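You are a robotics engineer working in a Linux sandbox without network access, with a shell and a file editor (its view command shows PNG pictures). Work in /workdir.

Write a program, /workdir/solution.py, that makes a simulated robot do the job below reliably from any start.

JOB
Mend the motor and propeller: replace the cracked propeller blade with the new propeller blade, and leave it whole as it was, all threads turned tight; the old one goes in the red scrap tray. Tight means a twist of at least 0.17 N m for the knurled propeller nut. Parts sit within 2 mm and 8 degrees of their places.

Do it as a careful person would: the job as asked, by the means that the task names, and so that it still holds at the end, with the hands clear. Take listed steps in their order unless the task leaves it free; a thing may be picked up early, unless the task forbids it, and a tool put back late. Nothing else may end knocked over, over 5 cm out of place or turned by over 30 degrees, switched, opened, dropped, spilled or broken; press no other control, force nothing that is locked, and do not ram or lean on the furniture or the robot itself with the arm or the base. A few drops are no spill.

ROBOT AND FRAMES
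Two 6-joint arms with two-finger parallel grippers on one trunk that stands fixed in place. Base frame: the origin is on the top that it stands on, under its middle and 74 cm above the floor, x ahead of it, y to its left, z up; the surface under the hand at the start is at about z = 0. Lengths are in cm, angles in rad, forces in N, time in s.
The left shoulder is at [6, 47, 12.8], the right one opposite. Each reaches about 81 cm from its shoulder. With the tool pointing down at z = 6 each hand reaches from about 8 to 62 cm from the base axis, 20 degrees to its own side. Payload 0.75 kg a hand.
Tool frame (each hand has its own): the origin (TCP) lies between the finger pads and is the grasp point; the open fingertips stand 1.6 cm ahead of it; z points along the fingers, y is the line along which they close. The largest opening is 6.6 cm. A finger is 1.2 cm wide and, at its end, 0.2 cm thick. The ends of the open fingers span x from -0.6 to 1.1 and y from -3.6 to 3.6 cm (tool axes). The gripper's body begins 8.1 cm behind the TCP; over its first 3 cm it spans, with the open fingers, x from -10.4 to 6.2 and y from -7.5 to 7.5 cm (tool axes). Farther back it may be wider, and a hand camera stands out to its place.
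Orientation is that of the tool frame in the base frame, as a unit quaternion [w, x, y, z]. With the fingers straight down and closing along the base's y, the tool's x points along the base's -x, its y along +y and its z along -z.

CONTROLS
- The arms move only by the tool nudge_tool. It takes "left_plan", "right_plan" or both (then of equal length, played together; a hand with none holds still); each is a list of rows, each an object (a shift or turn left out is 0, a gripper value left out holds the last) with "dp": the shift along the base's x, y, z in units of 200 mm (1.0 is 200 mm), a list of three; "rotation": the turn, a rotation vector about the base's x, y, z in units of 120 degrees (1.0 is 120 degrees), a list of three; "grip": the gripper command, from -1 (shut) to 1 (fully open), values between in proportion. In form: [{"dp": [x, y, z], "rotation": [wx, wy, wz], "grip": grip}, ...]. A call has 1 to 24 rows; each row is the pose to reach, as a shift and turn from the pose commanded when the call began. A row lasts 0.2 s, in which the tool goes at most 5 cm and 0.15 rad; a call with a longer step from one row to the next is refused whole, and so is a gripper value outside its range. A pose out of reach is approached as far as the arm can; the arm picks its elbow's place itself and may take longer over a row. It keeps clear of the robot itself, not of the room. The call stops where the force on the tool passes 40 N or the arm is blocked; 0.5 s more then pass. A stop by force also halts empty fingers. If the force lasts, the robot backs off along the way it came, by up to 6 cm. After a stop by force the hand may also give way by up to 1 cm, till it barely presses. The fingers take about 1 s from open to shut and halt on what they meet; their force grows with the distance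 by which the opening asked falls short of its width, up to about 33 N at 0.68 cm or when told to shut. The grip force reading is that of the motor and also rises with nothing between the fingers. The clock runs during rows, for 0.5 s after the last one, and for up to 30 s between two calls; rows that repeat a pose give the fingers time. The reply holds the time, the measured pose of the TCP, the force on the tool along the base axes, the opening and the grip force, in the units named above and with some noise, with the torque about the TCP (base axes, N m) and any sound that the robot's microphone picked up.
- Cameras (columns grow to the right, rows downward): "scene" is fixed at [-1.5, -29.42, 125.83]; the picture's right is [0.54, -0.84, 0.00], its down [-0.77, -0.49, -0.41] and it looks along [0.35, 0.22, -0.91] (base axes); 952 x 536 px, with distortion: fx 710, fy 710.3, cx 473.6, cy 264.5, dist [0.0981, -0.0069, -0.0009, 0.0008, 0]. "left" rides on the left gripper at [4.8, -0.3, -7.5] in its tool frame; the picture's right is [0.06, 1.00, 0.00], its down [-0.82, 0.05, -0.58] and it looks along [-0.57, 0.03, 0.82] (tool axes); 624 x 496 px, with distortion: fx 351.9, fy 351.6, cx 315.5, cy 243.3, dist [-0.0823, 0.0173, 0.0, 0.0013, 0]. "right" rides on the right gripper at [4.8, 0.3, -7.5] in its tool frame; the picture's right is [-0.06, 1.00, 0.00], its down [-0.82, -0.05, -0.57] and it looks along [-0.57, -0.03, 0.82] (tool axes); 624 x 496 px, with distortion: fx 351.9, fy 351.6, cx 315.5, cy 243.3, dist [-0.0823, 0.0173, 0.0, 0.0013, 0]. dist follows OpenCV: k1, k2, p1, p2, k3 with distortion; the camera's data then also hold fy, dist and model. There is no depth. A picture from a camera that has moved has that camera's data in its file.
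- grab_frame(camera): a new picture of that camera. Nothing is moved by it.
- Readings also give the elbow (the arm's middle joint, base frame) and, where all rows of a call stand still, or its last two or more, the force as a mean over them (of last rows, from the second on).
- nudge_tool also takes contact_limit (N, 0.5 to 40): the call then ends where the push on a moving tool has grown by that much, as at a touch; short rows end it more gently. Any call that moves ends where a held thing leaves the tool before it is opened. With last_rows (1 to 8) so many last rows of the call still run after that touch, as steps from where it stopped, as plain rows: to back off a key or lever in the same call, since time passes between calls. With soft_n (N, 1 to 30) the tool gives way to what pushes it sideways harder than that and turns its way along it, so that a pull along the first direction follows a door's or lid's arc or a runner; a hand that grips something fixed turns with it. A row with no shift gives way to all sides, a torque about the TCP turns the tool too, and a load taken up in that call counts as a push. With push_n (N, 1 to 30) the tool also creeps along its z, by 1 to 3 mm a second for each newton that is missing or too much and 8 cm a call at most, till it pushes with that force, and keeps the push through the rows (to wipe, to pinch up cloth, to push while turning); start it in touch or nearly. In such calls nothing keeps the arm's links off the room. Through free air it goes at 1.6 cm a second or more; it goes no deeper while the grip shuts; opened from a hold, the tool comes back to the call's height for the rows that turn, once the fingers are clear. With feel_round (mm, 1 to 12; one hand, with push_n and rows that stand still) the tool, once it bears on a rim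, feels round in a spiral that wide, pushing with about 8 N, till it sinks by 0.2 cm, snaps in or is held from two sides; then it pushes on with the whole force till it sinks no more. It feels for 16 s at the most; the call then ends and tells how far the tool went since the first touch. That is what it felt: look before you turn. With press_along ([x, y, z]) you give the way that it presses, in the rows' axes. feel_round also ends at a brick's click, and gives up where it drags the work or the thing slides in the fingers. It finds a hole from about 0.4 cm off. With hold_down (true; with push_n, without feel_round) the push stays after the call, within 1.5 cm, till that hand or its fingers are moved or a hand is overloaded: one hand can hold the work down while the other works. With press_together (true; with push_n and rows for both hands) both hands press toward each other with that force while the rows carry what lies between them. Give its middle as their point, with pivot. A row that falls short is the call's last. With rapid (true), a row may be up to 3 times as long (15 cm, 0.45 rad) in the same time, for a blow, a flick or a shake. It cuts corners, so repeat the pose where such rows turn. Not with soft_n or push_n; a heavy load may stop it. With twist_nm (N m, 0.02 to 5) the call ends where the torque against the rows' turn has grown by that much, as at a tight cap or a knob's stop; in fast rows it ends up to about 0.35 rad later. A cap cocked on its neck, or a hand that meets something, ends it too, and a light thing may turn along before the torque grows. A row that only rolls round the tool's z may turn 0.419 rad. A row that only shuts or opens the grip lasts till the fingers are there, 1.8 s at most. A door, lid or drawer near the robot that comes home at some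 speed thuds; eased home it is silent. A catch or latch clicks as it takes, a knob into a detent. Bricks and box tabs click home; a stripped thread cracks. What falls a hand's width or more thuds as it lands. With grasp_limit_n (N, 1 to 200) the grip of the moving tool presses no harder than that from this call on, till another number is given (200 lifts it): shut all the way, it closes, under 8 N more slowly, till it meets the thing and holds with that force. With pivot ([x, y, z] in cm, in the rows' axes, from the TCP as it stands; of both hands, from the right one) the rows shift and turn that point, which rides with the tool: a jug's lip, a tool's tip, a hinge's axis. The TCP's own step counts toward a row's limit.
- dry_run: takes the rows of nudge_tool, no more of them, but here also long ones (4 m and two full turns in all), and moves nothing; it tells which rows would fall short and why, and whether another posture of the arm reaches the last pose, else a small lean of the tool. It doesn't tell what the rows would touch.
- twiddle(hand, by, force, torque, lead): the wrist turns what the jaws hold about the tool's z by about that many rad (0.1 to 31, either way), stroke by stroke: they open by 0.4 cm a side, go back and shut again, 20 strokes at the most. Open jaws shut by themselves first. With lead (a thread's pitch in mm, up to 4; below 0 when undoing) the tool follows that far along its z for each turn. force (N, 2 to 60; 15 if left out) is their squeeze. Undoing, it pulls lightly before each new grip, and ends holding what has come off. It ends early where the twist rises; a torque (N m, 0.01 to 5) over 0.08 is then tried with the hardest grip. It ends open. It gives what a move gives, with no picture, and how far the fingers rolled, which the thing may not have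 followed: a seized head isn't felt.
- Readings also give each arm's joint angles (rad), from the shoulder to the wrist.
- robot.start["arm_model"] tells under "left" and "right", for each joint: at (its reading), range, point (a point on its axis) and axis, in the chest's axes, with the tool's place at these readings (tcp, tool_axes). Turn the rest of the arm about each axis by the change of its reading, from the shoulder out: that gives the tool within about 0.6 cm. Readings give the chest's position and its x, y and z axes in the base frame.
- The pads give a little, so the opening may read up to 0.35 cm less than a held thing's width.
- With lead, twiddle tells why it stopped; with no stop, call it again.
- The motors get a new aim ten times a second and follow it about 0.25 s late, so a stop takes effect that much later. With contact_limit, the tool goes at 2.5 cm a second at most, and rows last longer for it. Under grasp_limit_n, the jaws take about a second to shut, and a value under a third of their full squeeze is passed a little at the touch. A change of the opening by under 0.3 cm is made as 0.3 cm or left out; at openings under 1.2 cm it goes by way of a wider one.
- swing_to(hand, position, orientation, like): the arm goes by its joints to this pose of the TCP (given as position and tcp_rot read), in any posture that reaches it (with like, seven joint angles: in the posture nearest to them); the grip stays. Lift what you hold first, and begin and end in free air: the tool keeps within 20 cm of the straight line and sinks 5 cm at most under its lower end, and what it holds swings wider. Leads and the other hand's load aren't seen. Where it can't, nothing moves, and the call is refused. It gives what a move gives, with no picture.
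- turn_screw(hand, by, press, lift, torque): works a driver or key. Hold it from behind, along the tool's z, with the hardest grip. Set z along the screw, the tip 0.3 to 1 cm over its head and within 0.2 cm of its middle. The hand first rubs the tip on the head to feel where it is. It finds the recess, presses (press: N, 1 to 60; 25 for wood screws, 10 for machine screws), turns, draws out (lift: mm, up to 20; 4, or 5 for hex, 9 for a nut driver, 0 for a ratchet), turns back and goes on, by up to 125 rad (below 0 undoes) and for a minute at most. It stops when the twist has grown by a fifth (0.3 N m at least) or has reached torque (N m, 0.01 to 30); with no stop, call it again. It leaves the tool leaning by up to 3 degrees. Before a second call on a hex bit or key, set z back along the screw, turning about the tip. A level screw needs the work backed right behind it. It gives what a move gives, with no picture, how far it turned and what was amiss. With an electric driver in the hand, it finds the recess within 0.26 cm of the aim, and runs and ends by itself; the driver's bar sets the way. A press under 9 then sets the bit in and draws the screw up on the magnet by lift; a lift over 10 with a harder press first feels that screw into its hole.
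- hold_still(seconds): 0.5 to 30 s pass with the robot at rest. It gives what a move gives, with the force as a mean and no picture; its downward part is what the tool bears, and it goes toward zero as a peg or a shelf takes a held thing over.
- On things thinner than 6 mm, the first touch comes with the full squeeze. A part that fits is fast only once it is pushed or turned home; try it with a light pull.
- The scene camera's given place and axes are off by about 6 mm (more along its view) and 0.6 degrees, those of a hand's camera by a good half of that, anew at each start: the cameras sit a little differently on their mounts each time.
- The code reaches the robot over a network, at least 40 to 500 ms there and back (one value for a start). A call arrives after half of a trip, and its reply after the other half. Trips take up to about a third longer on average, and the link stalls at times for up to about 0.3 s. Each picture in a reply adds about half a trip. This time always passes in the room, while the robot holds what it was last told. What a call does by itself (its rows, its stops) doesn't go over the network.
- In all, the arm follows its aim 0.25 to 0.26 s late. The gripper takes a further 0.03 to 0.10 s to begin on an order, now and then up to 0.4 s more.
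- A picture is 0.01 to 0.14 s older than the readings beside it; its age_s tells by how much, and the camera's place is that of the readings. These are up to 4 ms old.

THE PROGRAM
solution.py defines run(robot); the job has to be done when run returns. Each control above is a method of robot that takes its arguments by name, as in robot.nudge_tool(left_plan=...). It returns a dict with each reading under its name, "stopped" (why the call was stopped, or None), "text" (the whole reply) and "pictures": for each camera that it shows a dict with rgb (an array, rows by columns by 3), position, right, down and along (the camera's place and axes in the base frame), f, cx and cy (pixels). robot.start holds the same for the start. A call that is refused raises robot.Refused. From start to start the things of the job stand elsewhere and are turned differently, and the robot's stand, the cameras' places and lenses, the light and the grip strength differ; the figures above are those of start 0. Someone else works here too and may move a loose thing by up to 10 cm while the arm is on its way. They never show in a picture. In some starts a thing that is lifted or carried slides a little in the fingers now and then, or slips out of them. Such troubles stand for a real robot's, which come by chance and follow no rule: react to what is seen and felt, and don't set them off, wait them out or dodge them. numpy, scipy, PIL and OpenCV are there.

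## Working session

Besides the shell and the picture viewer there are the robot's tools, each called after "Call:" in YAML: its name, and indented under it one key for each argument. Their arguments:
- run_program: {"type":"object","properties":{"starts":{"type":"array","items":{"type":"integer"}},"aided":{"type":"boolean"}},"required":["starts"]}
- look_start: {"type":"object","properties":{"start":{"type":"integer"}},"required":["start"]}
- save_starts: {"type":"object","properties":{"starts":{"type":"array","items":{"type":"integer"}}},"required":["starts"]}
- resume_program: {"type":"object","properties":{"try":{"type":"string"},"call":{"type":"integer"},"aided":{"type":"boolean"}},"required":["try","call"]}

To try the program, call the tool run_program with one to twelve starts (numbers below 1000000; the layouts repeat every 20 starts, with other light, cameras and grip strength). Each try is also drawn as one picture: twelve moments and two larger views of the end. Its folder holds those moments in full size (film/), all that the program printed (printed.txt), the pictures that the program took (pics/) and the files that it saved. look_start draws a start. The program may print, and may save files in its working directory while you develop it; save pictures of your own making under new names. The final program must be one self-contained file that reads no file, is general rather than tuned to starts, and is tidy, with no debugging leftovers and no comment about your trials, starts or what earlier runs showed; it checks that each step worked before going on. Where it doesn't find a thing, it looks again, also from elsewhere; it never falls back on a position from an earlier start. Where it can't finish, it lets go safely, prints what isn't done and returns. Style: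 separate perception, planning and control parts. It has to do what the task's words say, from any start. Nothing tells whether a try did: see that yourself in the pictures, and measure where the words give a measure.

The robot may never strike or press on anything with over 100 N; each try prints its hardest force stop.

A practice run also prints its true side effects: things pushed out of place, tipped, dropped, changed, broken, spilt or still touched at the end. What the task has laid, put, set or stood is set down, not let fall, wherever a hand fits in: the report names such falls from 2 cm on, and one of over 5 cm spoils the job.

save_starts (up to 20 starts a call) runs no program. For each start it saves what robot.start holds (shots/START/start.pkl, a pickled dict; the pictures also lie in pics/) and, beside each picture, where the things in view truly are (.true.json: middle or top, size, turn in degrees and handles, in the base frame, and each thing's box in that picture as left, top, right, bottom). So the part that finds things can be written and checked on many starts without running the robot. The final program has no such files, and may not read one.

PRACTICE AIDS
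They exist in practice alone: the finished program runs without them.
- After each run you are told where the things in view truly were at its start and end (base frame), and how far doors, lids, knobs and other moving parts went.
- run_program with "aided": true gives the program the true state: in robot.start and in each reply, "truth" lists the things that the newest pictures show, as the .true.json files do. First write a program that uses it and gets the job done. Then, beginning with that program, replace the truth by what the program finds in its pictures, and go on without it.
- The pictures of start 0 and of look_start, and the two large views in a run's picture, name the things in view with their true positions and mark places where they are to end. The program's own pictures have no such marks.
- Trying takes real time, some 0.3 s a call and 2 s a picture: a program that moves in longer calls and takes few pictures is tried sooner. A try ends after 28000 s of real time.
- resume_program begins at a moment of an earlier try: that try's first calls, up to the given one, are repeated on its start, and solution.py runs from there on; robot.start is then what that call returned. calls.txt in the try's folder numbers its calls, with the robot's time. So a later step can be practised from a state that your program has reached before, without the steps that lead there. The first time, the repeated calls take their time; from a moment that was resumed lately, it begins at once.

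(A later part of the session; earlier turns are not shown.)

```bash
cd /workdir && cat src/e_job.py
```

```text
# ---------------------------------------------------------------------------
# The job
# ---------------------------------------------------------------------------
class Job(Bench):
    """The steps of the repair; each can be begun again after a mishap."""
    WORK_YAW = 60 * DEG                 # the right hand's yaw at the middle of its wrist's range
    FITTING_GRASP = (0.6, 0.42, 103 * DEG)

    def __init__(self, robot):
        super().__init__(robot)
        self.shaft = SHAFT_TOP * UP     # the middle of the shaft's end
        self.hub = None                 # the hub's pose, once it lies bare
        self.first_slot = None          # the cracked blade's bearing at the beginning
        self.nut_turn = THREAD_TURN     # how far the nut is screwed on
        self.pressing = None            # the force with which the left hand bears down, while it is at the motor

    def steps(self):
        return [('find the motor', self.get_bearings),
                ('find the scrap tray', self.find_tray),
                ('bring the new blade within reach of the right hand', self.bring_blade),
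                ('turn the cracked blade away from the left hand', self.present_blade),
                ('hold the bell', self.hold_bell),
                ('take off the spinner', lambda: self.take_off(SPINNER)),
                ('take off the nut', self.unscrew),
                ('take off the washer', lambda: self.take_off(WASHER)),
                ('take off the back plate', lambda: self.take_off(BACK_PLATE)),
                ('take off the hub plate', lambda: self.take_off(HUB_PLATE)),
                ('hold the hub down', self.hold_hub),
                ('scrap the cracked blade', self.scrap_blade),
                ('let go of the hub', self.let_go),
                ('fit the new blade', self.fit_blade),
                ('put on the hub plate', lambda: self.put_on(HUB_PLATE)),
                ('put on the back plate', lambda: self.put_on(BACK_PLATE)),
                ('put on the washer', lambda: self.put_on(WASHER)),
                ('hold the bell again', self.hold_bell),
                ('screw the nut tight', self.screw_on),
                ('let go of the bell', self.let_go),
                ('turn the propeller back', self.turn_back),
                ('put on the spinner', self.press_spinner),
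                ('take the hands away', lambda: self.withdraw(self.right))]

    def attempt(self, step):
        for _ in range(4):
            try:
                return step()
            except Mishap as mishap:
                print(f'Trying again: {mishap}.')
                self.recover()
        raise Unfinished('it keeps going wrong')

    def recover(self):
        """Frees the hands after a mishap, and looks for what one of them has lost."""
        if self.pressing is not None:
            self.press(self.pressing)
        for hand in (self.left, self.right):
            if hand.thing:
                thing, place = hand.thing, hand.carried.carry([hand.thing.middle, 0, 0])
                hand.grip(thing.opening)
                hand.rise(3)
                self.search(hand, thing, place)

    def give_up(self):
        """Sets down what the hands hold and takes them away."""
        for hand in (self.right, self.left):
            try:
                if hand is self.left and self.pressing is not None:
                    self.let_go()
                elif hand.thing:
                    self.set_down(hand, self.layout.parking(hand, hand.carried.yaw))
                else:
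                    hand.grip(min(hand.width + 1.5, OPEN))
                self.withdraw(hand)
            except (Unfinished, Mishap, hand.robot.Refused) as trouble:
                print(f'The {hand.side} hand stays where it is: {trouble}.')

    # -- getting ready --------------------------------------------------------
    def find_tray(self):
        if self.see(self.right, TRAY, level([5, -10, 0]), 22) is None:
            self.withdraw(self.left)
            self.find(self.right, TRAY, np.array([8.0, -12, 0]))

    def bring_blade(self):
        hand = self.left
        self.withdraw(self.right)
        if NEW_BLADE not in self.layout.places:
            self.find(hand, NEW_BLADE, np.array([4.0, 18, 0]))
        self.pick(hand, NEW_BLADE, [(0.33, 0.52, dip * DEG) for dip in (92, 80, 104, 70, 114, 60, 124)])
        self.set_down(hand, self.layout.hand_over(hand, self.FITTING_GRASP))
        self.withdraw(hand)

    def look_down(self, find, outline):
        """What `find` makes of the whole propeller from above."""
        for yaw in self.WORK_YAW + np.array([0, -15, 15, -120]) * DEG:
            self.travel(self.right, pinching(20.5 * UP - 3 * heading(yaw), tool_facing(yaw)), width=OPEN)
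            found = find(self.right.look(outline, (25, 12, 6, 3, 3)))
            if found is not None:
                return found
        raise Unfinished('the blades cannot be made out')

    def present_blade(self):
        wanted = bearing(-self.left.shoulder)
        self.first_slot = self.layout.slot = self.look_down(find_cracked, fresh_rig_outline)
        self.turn_rotor(wanted, 10 * DEG, fresh_rig_outline)

    def turn_back(self):
        self.turn_rotor(self.first_slot, 4 * DEG, rig_outline)

    def turn_rotor(self, slot, tolerance, outline):
        """Turns the whole propeller by the rim of its back plate till the blade in question has this bearing."""
        hand = self.right
        for _ in range(4):
            angle = wrapped(slot - self.layout.slot)
            if abs(angle) < tolerance:
                return
            over = lambda z: Pose(at_height(self.shaft, z + PINCH[2]), tool_facing(self.WORK_YAW - angle / 2))
            self.travel(hand, over(self.layout.motor_top + 1.5), width=OPEN)
            hand.look()
            hand.settle(over(BACK_PLATE.seat + 0.1))
            hand.grip(0)
            if holds(hand, BACK_PLATE):
                hand.roll(-angle, step=0.2)
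                self.layout.slot += angle
            hand.grip(OPEN)
            hand.rise(7)
            blades = self.look_down(find_blades, outline)
            self.layout.slot = wrapped(min(blades, key=lambda blade: abs(wrapped(blade - self.layout.slot))))
        if abs(wrapped(slot - self.layout.slot)) > 3 * tolerance:
            raise Unfinished('the propeller does not turn')

    # -- the left hand's holds ------------------------------------------------
    def by_bell(self, out, z, dip):
        """A pose of the left hand that points at the motor through the nearest gap between the blades."""
        gaps = self.layout.slot + np.array([60, 180, 300]) * DEG
        side = min(gaps, key=lambda gap: abs(wrapped(gap - bearing(self.left.shoulder))))
        return Pose(out * heading(side) + z * UP, tool_facing(side - np.pi, dip * DEG))

    def by_shaft(self, out, z):
        """A pose of the left hand, nearly level, with the lower corners of its fingertips at this place."""
        place, R = self.by_bell(out, z, 15)
        return Pose(place - R @ CORNER, R)

    def press(self, force):
        self.pressing = force
        self.left.bear_down(force)

    def hold_bell(self):
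        hand = self.left
        self.withdraw(self.right)
        hand.swing(self.by_bell(10, 20, 80))
        hand.look(reaches=(25, 12, 6, 3, 3))
        hand.swing(self.by_bell(8, 16, 55), width=5.8)
        hand.look(bell_outline, (20, 12, 6, 3, 3))
        hand.swing(self.by_bell(7.5, 8.5, 14))
        self.pressing = 0
        for _ in range(3):
            hand.look(bell_outline)
            hand.settle(self.by_bell(4.2, 6.6, 12), across=0.2, upright=0.2)
            hand.look(bell_outline)
            hand.settle(self.by_bell(1.15, 6.55, 12), across=0.1, upright=0.15)
            hand.grip(0)
            if abs(hand.width - BELL_WIDTH) < 0.25:
                return self.press(17)
            hand.grip(5.8)
            hand.move(self.by_bell(5.8, 6.8, 12), step=1.5)
        raise Unfinished('the left hand gets no hold on the bell')

    def hold_hub(self):
        """The left hand goes from the bell to the shaft, and grips it right above the hub and the sound blades' roots."""
        hand = self.left
        hand.bear_down(0)
        hand.grip(5.8)
        hand.move(self.by_bell(5.8, 6.6, 12), step=1.5)
        hand.grip(2.0)
        hand.move(self.by_shaft(4.2, 10.7), step=1.5)
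        hand.look(bell_outline)
        hand.settle(self.by_shaft(1.5, 10.5), across=0.2, upright=0.15)
        hand.look(bell_outline)
        hand.settle(self.by_shaft(-0.25, 10.3), across=0.12, upright=0.15)
        hand.grip(1.3)
        hand.bear_down(8)
        hand.grip(0)
        if abs(hand.width - SHAFT_WIDTH) > 0.25:
            raise Unfinished('the left hand gets no hold on the shaft')
        self.press(12)

    def let_go(self):
        """The left hand leaves the motor the way it came."""
        hand = self.left
        self.withdraw(self.right)
        hand.bear_down(0)
        hand.grip(min(hand.width + 1.5, OPEN))
        self.pressing = None
        if hand.pose.p[2] > HUB_TOP:
            hand.rise(0.8, step=0.3)
        z = hand.pose.p[2]
        for out in (4, 8, 12):
            hand.move(self.by_bell(out, z + 0.1 * out, 14), step=1.5, learn=False)
        hand.swing(self.by_bell(12, 17, 55))
        hand.swing(self.by_bell(14, 20, 80))
        self.withdraw(hand)

    # -- taking apart ---------------------------------------------------------
    def facing(self, part):
        """The hand's yaw and dip for a part: upright for those that are turned or pressed."""
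        return (self.WORK_YAW, 90 * DEG) if isinstance(part, Knob) else (self.layout.slot, 100 * DEG)

    def find_on_motor(self, part, foot):
        """Looks from above for a part on the shaft, with its foot at about this height; returns its pose or None."""
        hand, (yaw, dip) = self.right, self.facing(part)
        expected = level(at_height(self.shaft, foot))
        for turned in (0, 25 * DEG):
            above = level(at_height(self.shaft, self.layout.motor_top + 1.2))
            self.travel(hand, part.grasp(above, yaw + turned, dip), width=part.opening)
            picture = hand.look()
            if part.is_at(picture, expected):
                pose = locate(picture, part.outline, expected, 0.2)
                return level(fit_pose(picture, part.outline, pose, (0.15, 0.15, 0.1, 0.5, 0.5, 0.01))[0].p)
        return None

    def expect_on_motor(self, part, foot):
        pose = self.find_on_motor(part, foot)
        if pose is None:
            raise Unfinished(f'the {part.name} is not to be seen on the motor')
        return pose

    def take_off(self, part):
        if part in self.layout.places:
            return
        hand, pose = self.right, self.expect_on_motor(part, part.seat)
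        hand.settle(part.grasp(pose, *self.facing(part)))
        self.clasp(part)
        self.park(part, hand.pose.inverse() @ pose)

    def clasp(self, part):
        """Shuts the right hand on a part on the shaft."""
        hand = self.right
        hand.grip(0)
        if not holds(hand, part):
            hand.grip(part.opening)
            hand.rise(part.height + 2.0)
            raise Mishap(f'the fingers have missed the {part.name}')

    def park(self, part, held):
        """Draws a clasped part off the shaft and sets it on the board."""
        hand = self.right
        hand.thing, hand.held = part, held
        hand.move(hand.pose.shifted((SHAFT_TOP + 1.5 - hand.carried.p[2]) * UP), step=0.6)
        self.layout.motor_top = SHAFT_TOP + 0.1
        turned = self.facing(part)[0] - bearing(-hand.pose.R[:, 0])
        self.set_down(hand, self.layout.parking(hand, hand.carried.yaw + turned))

    @property
    def nut_foot(self):
        return NUT.seat + THREAD_LEAD * np.clip(THREAD_TURN - self.nut_turn, 0, THREAD_TURN)

    def over_nut(self, foot, yaw):
        return NUT.grasp(level(at_height(self.shaft, foot)), yaw)

    def unscrew(self):
        if NUT in self.layout.places:
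            return
        hand = self.right
        nut = self.expect_on_motor(NUT, self.nut_foot)
        self.shaft, higher = at_height(nut.p, SHAFT_TOP), nut.p[2] - self.nut_foot
        hand.settle(self.over_nut(14.2, self.WORK_YAW), across=0.2, upright=0.3)
        hand.roll(STROKE / 2)
        for _ in range(14):
            hand.settle(self.over_nut(self.nut_foot + higher, self.WORK_YAW - STROKE / 2), across=0.12, upright=0.18)
            self.clasp(NUT)
            hand.roll(-STROKE)
            self.nut_turn -= STROKE
            if self.nut_turn < 3 and self.comes_away(hand):
                return self.park(NUT, NUT.grasp(level(np.zeros(3)), 0).inverse())
            hand.grip(3.8)
            hand.roll(STROKE)
        raise Unfinished('the nut does not come off')

    @staticmethod
    def comes_away(hand):
        """Pulls lightly at what the hand holds; gives way again if that is fast."""
        aim, height = hand.aim, hand.pose.p[2]
        for pull in (0.9, 1.3, 1.7, 2.1):
            hand.play([aim.shifted(pull * UP)] * 2)
            if hand.force[2] < -11:
                break
            if hand.pose.p[2] - height > 0.9:
                return True
        hand.play([aim])
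        return False

    # -- changing the blade ---------------------------------------------------
    def find_hub(self, picture):
        guess = self.hub or level(at_height(self.shaft, HUB_TOP), self.layout.slot)
        hub = fit_pose(picture, hub_outline, locate(picture, hub_outline, guess, 0.3, 10 * DEG), (0.2, 0.2, 0.03, 0.1, 0.1, 5))[0]
        self.hub, self.layout.slot = level(at_height(hub.p, HUB_TOP), hub.yaw), hub.yaw

    def on_pin(self, up, out=0.0):
        """The pose of a blade over the pin of the slot."""
        return self.hub @ level([PIN + out, 0, up])

    def scrap_blade(self):
        hand = self.right
        if OLD_BLADE in self.layout.places:
            self.pick(hand, OLD_BLADE, [(0.33, 0.52, dip * DEG) for dip in (100, 90, 110, 80, 70, 120)])
        else:
            self.draw_blade()
        for _ in range(4):
            tool = self.layout.scrapping(hand)
            self.travel(hand, tool.shifted(4 * UP))
            if TRAY.is_at(hand.look(), self.layout.places[TRAY]):
                return self.set_down(hand, tool)
            self.find(hand, TRAY, self.layout.places[TRAY].p)
        raise Unfinished('the scrap tray is not where it seemed to be')

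    def draw_blade(self):
        """Lifts the cracked blade off its pin, by the bit of its root that juts out of the hub."""
        hand = self.right

        def at_root(up):
            R = tool_facing(self.hub.yaw, 100 * DEG)
            return Pose(self.hub.carry([2.25, 0, up - 0.7]) - R @ CORNER, R)
        self.hub = level(at_height(self.shaft, HUB_TOP), self.layout.slot)
        self.travel(hand, at_root(4.6), width=2.4)
        self.find_hub(hand.look())
        hand.settle(at_root(1.8), across=0.2, upright=0.3)
        self.find_hub(hand.look())
        hand.settle(at_root(0), across=0.07, upright=0.1)
        hand.grip(0)
        if not 0.9 < hand.width < 1.6:
            hand.grip(2.4)
            hand.rise(3)
            raise Mishap('the fingers have missed the cracked blade')
        drooping = self.on_pin(0.05) @ Pose(np.zeros(3), turn([0, 4 * DEG, 0]))
        hand.thing, hand.held = OLD_BLADE, hand.pose.inverse() @ drooping
        for up in (0.05, 0.5, 1.2):
            hand.settle(self.on_pin(up) @ hand.held.inverse(), step=0.3, tries=3)
            hand.look()
        hand.move(hand.pose.shifted(4.5 * UP))

    def fetch_blade(self):
        """The right hand lifts the new blade; the left one brings it back if it has got out of reach."""
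        for _ in range(3):
            try:
                return self.pick(self.right, NEW_BLADE, [self.FITTING_GRASP])
            except NoRoom:
                self.bring_blade()
        raise Unfinished('the right hand cannot get to the new blade')

    def fit_blade(self):
        hand = self.right
        if NEW_BLADE in self.layout.places:
            self.fetch_blade()
            self.lay_on_pin()
        over_pin = lambda up: pinching(self.on_pin(up).p, tool_facing(self.hub.yaw, 102 * DEG))
        self.travel(hand, over_pin(2.5))
        hand.grip(0)
        hand.settle(over_pin(1.1), across=0.12, upright=0.2)
        hand.ease(over_pin(-0.05).p, 0.12, 5)
        seated = hand.pinch[2] < HUB_TOP + 0.45
        hand.rise(4)
        hand.grip(NEW_BLADE.opening)
        if not (seated and NEW_BLADE.is_at(hand.look(), self.on_pin(0))):
            raise Unfinished('the new blade does not sit in its slot')

    def lay_on_pin(self):
        hand = self.right
        aim = lambda *place: self.on_pin(*place) @ hand.held.inverse()
        self.travel(hand, aim(4.5, 2.5))
        self.find_hub(hand.look())
        for out in PROBES:
            hand.settle(aim(1.6, 1.3), across=0.2, upright=0.3)
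            picture = hand.look()
            self.find_hub(picture)
            blade = locate(picture, Blade.root_outline, hand.carried, 0.3)
            hand.held = hand.pose.inverse() @ fit_pose(picture, NEW_BLADE.outline, blade, (0.2, 0.2, 0.05, 1, 3, 2))[0]
            hand.settle(aim(1.4, out), across=0.12, upright=0.2)
            if hand.ease(aim(0.52, out).p, 0.08) or hand.carried.p[2] < HUB_TOP + 0.62:
                hand.grip(1.6)
                return hand.rise(1.5)
            hand.move(aim(1.6, out), step=0.4, learn=False)
        raise Unfinished('the new blade does not go onto its pin')

    # -- building up ----------------------------------------------------------
    def fetch(self, part):
        yaw, dip = self.facing(part)
        self.pick(self.right, part, [(yaw + turned, dip) for turned in sorted(np.arange(-180, 180, 15) * DEG, key=abs)])

    def upright(self, foot, yaw, ahead=0.0):
        """The right hand's pose, facing this way, that holds its part upright over the shaft with its foot at this height."""
        tool = self.right.held.inverse()
        return level(at_height(self.shaft + ahead * heading(yaw), foot), yaw - bearing(-tool.R[:, 0])) @ tool

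    def check_held(self, picture):
        """Corrects the pose of the part in the right hand from a picture."""
        hand, outline = self.right, self.right.thing.outline
        pose = fit_pose(picture, outline, locate(picture, outline, hand.carried, 0.3), (0.2, 0.2, 0.05, 1, 1, 0.01))[0]
        hand.held = hand.pose.inverse() @ pose

    def find_shaft(self, picture):
        shaft = locate(picture, shaft_outline, level(self.shaft), 0.35)
        shaft, agreeing = fit_pose(picture, shaft_outline, shaft, (0.2, 0.2, 0.01, 0.1, 0.1, 0.01))
        if agreeing[0] > 0.5:
            self.shaft = at_height(shaft.p, SHAFT_TOP)

    def thread(self, part, yaw):
        """Fetches a part and brings its bore onto the shaft's end."""
        hand, aside = self.right, part.radius + 0.7
        self.fetch(part)
        self.travel(hand, self.upright(SHAFT_TOP + 1.7, yaw, aside))
        for ahead in PROBES:
            hand.settle(self.upright(SHAFT_TOP + 0.8, yaw, aside), across=0.25, upright=0.3)
            picture = hand.look()
            self.find_shaft(picture)
            self.check_held(picture)
            hand.settle(self.upright(SHAFT_TOP + 0.7, yaw, ahead), across=0.12, upright=0.2)
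            hand.ease(self.upright(SHAFT_TOP - 0.5, yaw, ahead).p, 0.08)
            if hand.carried.p[2] < SHAFT_TOP - (0.1 if part is NUT else 0.3):
                return
            hand.move(self.upright(SHAFT_TOP + 0.9, yaw, ahead), step=0.4, learn=False)
        raise Unfinished(f'the {part.name} does not go onto the shaft')

    def put_on(self, part):
        hand = self.right
        if part in self.layout.places:
            self.thread(part, self.layout.slot)
            for _ in range(3):
                hand.ease(hand.pose.p + (part.seat - 0.4 - hand.carried.p[2]) * UP, 0.2)
                if hand.carried.p[2] < part.seat + 0.7:
                    break
            hand.grip(part.opening)
            hand.rise(SHAFT_TOP + 1.5 - hand.pinch[2])
        if self.expect_on_motor(part, part.seat).p[2] > part.seat + 0.3:
            raise Unfinished(f'the {part.name} does not go down onto its seat')

    def screw_on(self):
        hand, start = self.right, self.WORK_YAW + STROKE / 2
        if NUT in self.layout.places:
            self.thread(NUT, start)
            self.nut_turn = 0.0
        else:
            self.expect_on_motor(NUT, self.nut_foot)
            hand.roll(-STROKE / 2)
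            self.regrip_nut(start)
        hand.thing = hand.held = None
        for _ in range(14):
            first = hand.q[5]
            tight = not hand.roll(STROKE, twist_nm=0.1) and self.tighten(first + STROKE)
            stroke = hand.q[5] - first
            self.nut_turn += stroke
            hand.grip(3.8)
            if tight:
                break
            hand.roll(-stroke)
            self.regrip_nut(start)
        else:
            raise Unfinished('the nut does not get tight')
        hand.rise(3)
        if self.nut_turn < THREAD_TURN - 8:
            self.unscrew()
            raise Mishap('the nut has bound short of its seat')

    def regrip_nut(self, yaw):
        self.right.settle(self.over_nut(min(self.nut_foot, SHAFT_TOP - 0.2), yaw), across=0.12, upright=0.18)
        self.clasp(NUT)

    def tighten(self, end):
        """Turns the held nut on in small steps, up to this angle of the wrist; returns whether it is tight."""
        hand = self.right
        while hand.q[5] < end and hand.roll(0.1):
            if hand.moment[2] > TIGHT:
                return True
        return False

    def press_spinner(self):
        hand = self.right
        if SPINNER in self.layout.places:
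            self.fetch(SPINNER)
        else:
            pose = self.expect_on_motor(SPINNER, SPINNER.seat)
            hand.settle(SPINNER.grasp(pose, self.WORK_YAW))
            self.clasp(SPINNER)
            hand.thing, hand.held = SPINNER, hand.pose.inverse() @ pose
        aim = lambda foot, ahead=0.0: self.upright(foot, self.WORK_YAW, ahead)
        for ahead in PROBES:
            self.travel(hand, aim(SHAFT_TOP + 2))
            self.check_held(hand.look())
            hand.settle(aim(SPINNER.seat + 1.3, ahead), across=0.12, upright=0.2)
            hand.ease(aim(SPINNER.seat - 0.5, ahead).p, 0.1)
            if hand.carried.p[2] < SPINNER.seat + 0.45:
                if not hand.heard:
                    hand.ease(aim(SPINNER.seat - 0.5, ahead).p, 0.4, 32)
                if hand.heard:
                    break
            hand.bear_down(0)
        else:
            raise Unfinished('the spinner does not snap on')
        self.layout.motor_top = SPINNER.seat + SPINNER.height
        hand.bear_down(0)
        hand.grip(OPEN)
        hand.rise(6.5)
        self.expect_on_motor(SPINNER, SPINNER.seat)
```

```bash
cd /workdir && cat src/b1_pic.py src/b2_rig.py
```

```text
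# ---------------------------------------------------------------------------
# Perception: pictures, colours and edges
# ---------------------------------------------------------------------------
class Picture:
    """A picture with its lens and the camera's pose."""

    def __init__(self, shot):
        self.rgb = shot['rgb'].astype(np.float32)
        self.focal = np.array([shot['f'], shot.get('fy', shot['f'])])
        self.centre = np.array([shot['cx'], shot['cy']])
        self.dist = np.array(shot.get('dist', np.zeros(5)), float)
        axes = Rotation.from_matrix(np.array([shot['right'], shot['down'], shot['along']]).T).as_matrix()
        self.camera = Pose(np.array(shot['position'], float), axes)
        smooth = cv2.GaussianBlur(self.rgb, (0, 0), 0.8) + 2
        red, blue = np.log(smooth[..., 0] / smooth[..., 1]), np.log(smooth[..., 2] / smooth[..., 1])
        brown = (abs(red - 0.265) < 0.185) & (abs(blue + 0.275) < 0.175) & (abs(smooth.max(2) - 112) < 53)
        self.clear = np.ones(self.rgb.shape[:2], bool)
        self.brown = np.median(smooth[brown], 0) if brown.sum() > 500 else np.array([120.0, 96.0, 72.0])

    def tone(self, colours):
        """Redness, blueness and lightness, all as log ratios to the board's brown."""
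        ratio = np.log((colours + 2) / self.brown)
        return np.array([ratio[..., 0] - ratio[..., 1], ratio[..., 2] - ratio[..., 1], ratio[..., 1]])

    def pixels(self, seen):
        """Pixels of points that are given in the camera's axes."""
        depth = np.maximum(seen[..., 2], 1e-3)
        x, y = seen[..., 0] / depth, seen[..., 1] / depth
        k1, k2, p1, p2, k3 = self.dist
        r2 = np.minimum(x * x + y * y, 2.0)
        gain = 1 + r2 * (k1 + r2 * (k2 + r2 * k3))
        return np.stack([x * gain + 2 * p1 * x * y + p2 * (r2 + 2 * x * x),
                         y * gain + 2 * p2 * x * y + p1 * (r2 + 2 * y * y)], -1) * self.focal + self.centre

    def project(self, points):
        return self.pixels((points - self.camera.p) @ self.camera.R)

    def hide(self, points):
        """Takes what lies behind the convex body with these corners out of view."""
        seen = self.camera.inverse().carry(points)
        if seen[:, 2].min() > 1:
            hull = cv2.convexHull(np.round(self.pixels(seen)).astype(np.int32))
            self.clear = cv2.fillConvexPoly(self.clear.astype(np.uint8), hull, 0) > 0

    def shows(self, pixels, margin=2):
        size = np.array(self.rgb.shape[1::-1]) - 1
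        column, row = np.moveaxis(np.clip(pixels + 0.5, 0, size).astype(int), -1, 0)
        return np.all((pixels > margin) & (pixels < size - margin), -1) & self.clear[row, column]

    def colours(self, pixels):
        pixels = pixels.astype(np.float32)
        return cv2.remap(self.rgb, pixels[..., 0], pixels[..., 1], cv2.INTER_LINEAR, borderMode=cv2.BORDER_REPLICATE)

    def share(self, points, colour):
        """The share of these points, as far as they are in view, that has the colour."""
        pixels = self.project(points)[None]
        shown = self.shows(pixels)
        return (colour(self.tone(self.colours(pixels))) * shown).sum() / max(shown.sum(), 0.2 * len(points))

    def plan_view(self, middle, half, cell):
        """A level square round `middle` as the picture shows it: its points, their tones and which are in view."""
        steps = np.arange(-half, half + cell / 2, cell)
        points = middle + np.stack(np.meshgrid(steps, steps, [0.0]), -1)[:, :, 0]
        pixels = self.project(points)
        return points, self.tone(self.colours(pixels)), self.shows(pixels)

    def seek(self, pixels, normals, reach, test):
        """Along each outward normal, the distance to the edge that `test` likes best, and how much it does."""
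        steps = np.arange(-np.ceil(reach) - 4, np.ceil(reach) + 5)
        line = pixels[:, None] + normals[:, None] * steps[:, None]
        beside = normals[:, None, ::-1] * [1, -1]
        profile = sum(self.colours(line + k * beside) for k in (-1, 0, 1)) / 3
        sums, at = np.cumsum(np.pad(profile, ((0, 0), (1, 0), (0, 0))), 1), np.arange(4, len(steps) - 4)
        inner, outer = (sums[:, at] - sums[:, at - 3]) / 3, (sums[:, at + 4] - sums[:, at + 1]) / 3
        liking = test(self.tone(inner), self.tone(outer)) * self.shows(line[:, at], 4)
        contrast = np.linalg.norm(np.log((inner + 10) / (outer + 10)), axis=2)
        best = np.argmax(liking * contrast ** 0.5 * (1 - 0.3 * (steps[at] / (reach + 1)) ** 2), 1)
        offset = steps[at][best]
        for _ in range(2):
            near = self.colours(pixels[:, None] + normals[:, None] * (offset[:, None] + np.arange(-3.5, 3.6, 0.5))[..., None])
            inner, outer = near[:, :3].mean(1), near[:, -3:].mean(1)
            share = ((near[:, 3:-3].mean(1) - outer) * (inner - outer)).sum(1) / (((inner - outer) ** 2).sum(1) + 1e-3)
            offset = offset + np.clip((share - 0.5) * 4.5, -1.5, 1.5)
        return offset, liking[np.arange(len(pixels)), best]


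def is_bare(tone):
    """Board or table."""
    return ramp(np.hypot(tone[0], tone[1]), 0.22, 0.14) * ramp(tone[2], -0.9, -0.65)


def is_board(tone):
    return is_bare(tone) * ramp(tone[2], 0.6, 0.45)


def is_blue(tone):
    return ramp(tone[1] - tone[0], 0.5, 0.75)


def is_grey(tone):
    return ramp(tone[1] - tone[0], 0.1, 0.22) * ramp(tone[1] - tone[0], 0.8, 0.6)


def is_white(tone):
    return is_grey(tone) * ramp(tone[2], -0.1, 0.25)


def is_steel(tone):
    return np.maximum(is_grey(tone), ramp(tone[2], 0.3, 0.6) * ramp(np.hypot(tone[0], tone[1]), 0.5, 0.4))


def is_orange(tone):
    return ramp(tone[0], 0.25, 0.45) * ramp(tone[0] + tone[1], 0.6, 0.4)


def is_red(tone):
    return ramp(tone[0], 0.25, 0.4) * ramp(tone[0] + tone[1], 0.35, 0.55)


def is_brass(tone):
    return ramp(tone[1], -0.2, -0.4) * ramp(tone[0], 0.4, 0.25)


def is_yellow(tone):
    return ramp(tone[1], -0.15, -0.4) * ramp(tone[0], 0.25, 0.1) * ramp(tone[2], 0.0, 0.25)


def edge_of(colour):
    return lambda inner, outer: colour(inner) * (1 - colour(outer))


def any_edge(inner, outer):
    return ramp(np.linalg.norm(inner - outer, axis=0), 0.04, 0.2)


def darker_edge(inner, outer):
    return ramp(outer[2] - inner[2], 0.05, 0.3)


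def lighter_edge(inner, outer):
    return darker_edge(outer, inner)


def red_edge(inner, outer):
    return is_red(inner) * ramp(inner[0] + inner[2] - outer[0] - outer[2], 0.2, 0.6)


def board_edge(inner, outer):
    return is_board(inner) * ramp(outer[2] - inner[2], 0.15, 0.28) * ramp(np.hypot(*(outer - inner)[:2]), 0.2, 0.13)


def stand_edge(inner, outer):
    return is_blue(inner) * is_board(outer)


def finger_edge(inner, outer):
    return ramp(inner[2], -0.35, -0.6) * ramp(outer[2] - inner[2], 0.25, 0.5)


def along(corners, spacing, spare=0.0):
    """Points and directions along a line of corners that runs anticlockwise as the camera sees it."""
    corners = np.asarray(corners, float)
    sides = np.diff(corners, axis=0)
    ends = np.r_[0, np.cumsum(np.linalg.norm(sides, axis=1))]
    at = np.arange(spacing / 2, ends[-1], spacing)
    side = np.searchsorted(ends, at, 'right') - 1
    keep = (at - ends[side] >= spare) & (ends[side + 1] - at >= spare)
    return (corners[side] + unit(sides)[side] * (at - ends[side])[:, None])[keep], unit(sides)[side][keep]


def oblong(length, width, z, x=0.0):
    return np.array([[x + i * length / 2, j * width / 2, z] for i, j in ((-1, -1), (1, -1), (1, 1), (-1, 1), (-1, -1))])


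def circle(radius, z, count=48):
    angles = np.linspace(0, 2 * np.pi, count + 1)
    return np.c_[radius * np.cos(angles), radius * np.sin(angles), np.full(count + 1, z)]


def silhouette(profile, eye, spacing):
    """The outline of a convex turned body, given as (radius, z) pairs, as it looks from `eye`."""
    cloud = np.vstack([circle(radius, z, 72)[:-1] for radius, z in profile])
    ahead = unit(cloud.mean(0) - eye)
    right = unit(np.cross(ahead, [0.6, 0.8, 0.01]) if abs(ahead[2]) > 0.7 else np.cross(ahead, UP))
    flat = (cloud - eye) @ np.array([right, np.cross(right, ahead)]).T / ((cloud - eye) @ ahead)[:, None]
    hull = cv2.convexHull(flat.astype(np.float32), returnPoints=False)[:, 0]
    return along(cloud[np.r_[hull, hull[0]]], spacing)


def fit_outline(picture, outline, camera, unknowns, reaches):
    """Lays a model's outline on the picture's edges.

    camera(x) is the camera's pose in the model's frame, with x in standard deviations from what is
    expected; outline(eye) lists the edges as (points, directions, test).
    Returns x, its covariance and, for each edge, the share of its points in view that agree with the picture.
    """
    x, spread = np.zeros(unknowns), np.eye(unknowns)
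    for reach in reaches:
        eye, axes = camera(x)
        found, counts = [], []
        for index, (points, directions, test) in enumerate(outline(eye)):
            seen = (points - eye) @ axes
            pixels = picture.pixels(seen)
            normals = unit(picture.pixels(seen + 1e-3 * directions @ axes) - pixels)[:, ::-1] * [-1, 1]
            use = (seen[:, 2] > 2) & picture.shows(pixels, 4 - reach / 2)
            counts.append(use.sum())
            if use.any():
                offset, liking = picture.seek(pixels[use], normals[use], reach, test)
                edge = pixels[use] + normals[use] * offset[:, None]
                found.append(np.c_[points[use], edge, normals[use], np.full(len(edge), index)][liking > 0.3])
        found = np.vstack(found + [np.zeros((0, 8))])
        if len(found) < 8:
            return np.zeros(unknowns), np.eye(unknowns), np.zeros(len(counts))

        def misfit(x):
            eye, axes = camera(x)
            return ((picture.pixels((found[:, :3] - eye) @ axes) - found[:, 3:5]) * found[:, 5:7]).sum(1)

        scale = reach / 6
        for _ in range(5):
            error = misfit(x)
            slope = np.array([misfit(x + 1e-3 * step) - error for step in np.eye(unknowns)]).T / 1e-3
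            weight = 1 / (1 + (error / scale) ** 2) / (2 * scale) ** 2
            spread = np.linalg.inv(slope.T @ (weight[:, None] * slope) + np.eye(unknowns))
            x = x - spread @ (slope.T @ (weight * error) + x)
    agreeing = np.bincount(found[abs(misfit(x)) < 1.0, 7].astype(int), minlength=len(counts))
    return x, spread, agreeing / np.maximum(counts, 1)


# ---------------------------------------------------------------------------
# Perception: the hand cameras and the rig
# ---------------------------------------------------------------------------
def given_mount(side):
    """The hand camera's pose in the tool frame as the robot gives it."""
    sign = 1 if side == 'left' else -1
    ahead = unit(np.array([-0.574, 0.035 * sign, 0.818]))
    right = unit(np.cross(np.cross(ahead, [0.06 * sign, 0.998, 0.0]), ahead))
    return Pose(np.array([4.8, -0.3 * sign, -7.5]), np.array([right, np.cross(ahead, right), ahead]).T)


def find_mount(picture, side, width):
    """The camera's true seat on the hand, from the outline of the open fingers."""
    edges = []
    for sign in (1, -1):
        points, directions = along(FINGER * [1, sign, 1] + [0, sign * width / 2, 0], 0.15, 0.2)
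        use = points[:, 2] > np.where(points[:, 0] > 0.5, -0.9, -2.1)
        edges.append((points[use], -sign * directions[use], finger_edge))
    place, axes = given_mount(side)
    camera = lambda x: Pose(place + 0.3 * x[:3], turn(0.25 * DEG * x[3:]) @ axes)
    x, _, agreeing = fit_outline(picture, lambda eye: edges, camera, 6, (35, 20, 8, 4, 3))
    return camera(x) if agreeing.min() > 0.5 else None


def finger_bodies(width):
    """Corners, in the tool frame, of two bodies that hold all that the camera sees of the fingers."""
    corners = np.vstack([FINGER, FINGER[1:3] + [0, 0.2, 0], [[-1.6, 1.3, -2.9], [1.6, 4.5, -2.5], [-1.5, 6, -3]]])
    return [(corners + [0, width / 2, 0]) * [1, sign, 1] for sign in (1, -1)]


def rig_bodies(slot, top):
    """Corners of the bodies that hold the stand, the motor and the blades on it."""
    blades = [level(np.zeros(3), slot + angle * DEG).carry(np.vstack([oblong(10, 2.4, z, 7) for z in (8.6, 9.9)]))
              for angle in (0, 120, 240)]
    return [np.vstack([oblong(10, 12, z) for z in (BOARD_TOP, 3.2)]), np.vstack([circle(2.6, z, 12) for z in (3, top)])] + blades


def rig_outline(eye):
    points, directions = along(oblong(9.72, 11.72, 3.17), 0.2, 0.5)
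    far = ((eye - points) * np.cross(directions, UP)).sum(1) < -0.3
    return [(*along(oblong(33.92, 56.0, BOARD_TOP, 4.0), 0.7, 0.5), board_edge), (points[far], directions[far], stand_edge)]


def fresh_rig_outline(eye):
    """The rig before any work, with the spinner in its place."""
    points, directions = silhouette(SPINNER.profile, eye - SPINNER.seat * UP, 0.3)
    return rig_outline(eye) + [(points + SPINNER.seat * UP, directions, edge_of(is_orange))]


def bell_outline(eye):
    """The rig with the black band between the motor bell's red rings, as it looks from the side."""
    edges = []
    for z, sense in ((5.3, -1), (7.0, 1)):
        points, directions = along(circle(2.1, z), 0.15)
        near = (unit(points * [1, 1, 0]) * unit((eye - points) * [1, 1, 0])).sum(1) > 0.3
        edges.append((points[near], sense * directions[near], red_edge))
    points, directions = silhouette(((2.1, 5.45), (2.1, 6.85)), eye, 0.1)
    upright = abs(directions[:, 2]) > 0.9
    return rig_outline(eye) + edges + [(points[upright], directions[upright], darker_edge)]


def ring_mean(values, inner, outer, cell):
    """For each cell of a plan view, the mean of the values in a ring round it."""
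    steps = np.arange(-int(outer / cell), int(outer / cell) + 1) * cell
    radius = np.hypot(*np.meshgrid(steps, steps))
    ring = ((radius >= inner) & (radius <= outer)).astype(np.float32)
    return cv2.filter2D(values.astype(np.float32), -1, ring / ring.sum(), borderType=cv2.BORDER_CONSTANT)


def find_rig(picture, middle, half):
    """Roughly where the motor's axis is: an orange spinner above a blue stand."""
    points, tone, shown = picture.plan_view(at_height(middle, 12.5), half, 0.25)
    orange = ring_mean(is_orange(tone) * shown, 0, 2.6, 0.25)
    _, tone, shown = picture.plan_view(at_height(middle, 3.2), half, 0.25)
    score = orange * ramp(ring_mean(is_blue(tone) * shown, 3.0, 5.5, 0.25), 0.0, 0.25)
    return at_height(points.reshape(-1, 3)[score.argmax()], 0) if score.max() > 0.3 else None


def find_blades(picture):
    """The bearings of the rotor's three blades, from their yellow tips, or None."""
    bearings, fan = np.arange(360) * DEG, np.array([heading(angle) for angle in np.arange(360) * DEG])
    pixels = picture.project(np.linspace(10.6, 11.2, 5)[:, None, None] * fan + 9.4 * UP)
    yellow = (is_yellow(picture.tone(picture.colours(pixels))) * picture.shows(pixels)).mean(0)
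    tips = np.convolve(np.tile(yellow.reshape(3, 120).sum(0), 3), np.hanning(9), 'same')[120:240]
    return bearings[tips.argmax()::120] if tips.max() > 3 else None


def find_cracked(picture):
    """The bearing of the rotor blade that shows white cracks, or None."""
    streaks, blades = {}, find_blades(picture)
    if blades is None:
        return None
    for angle in blades:
        foil = np.stack(np.meshgrid(np.arange(3.5, 9.8, 0.04), np.arange(-0.6, 0.6, 0.04), [9.5]), -1)[:, :, 0]
        pixels = picture.project(foil @ yawed(angle).T)
        light = picture.tone(picture.colours(pixels))[2].astype(np.float32)
        thin = cv2.morphologyEx(light, cv2.MORPH_TOPHAT, np.ones((1, 13)))
        streaks[wrapped(angle)] = ((thin > 0.25) * picture.shows(pixels)).mean()
    cracked, other = sorted(streaks, key=streaks.get, reverse=True)[:2]
    return cracked if streaks[cracked] > max(0.05, 1.6 * streaks[other]) else None
```

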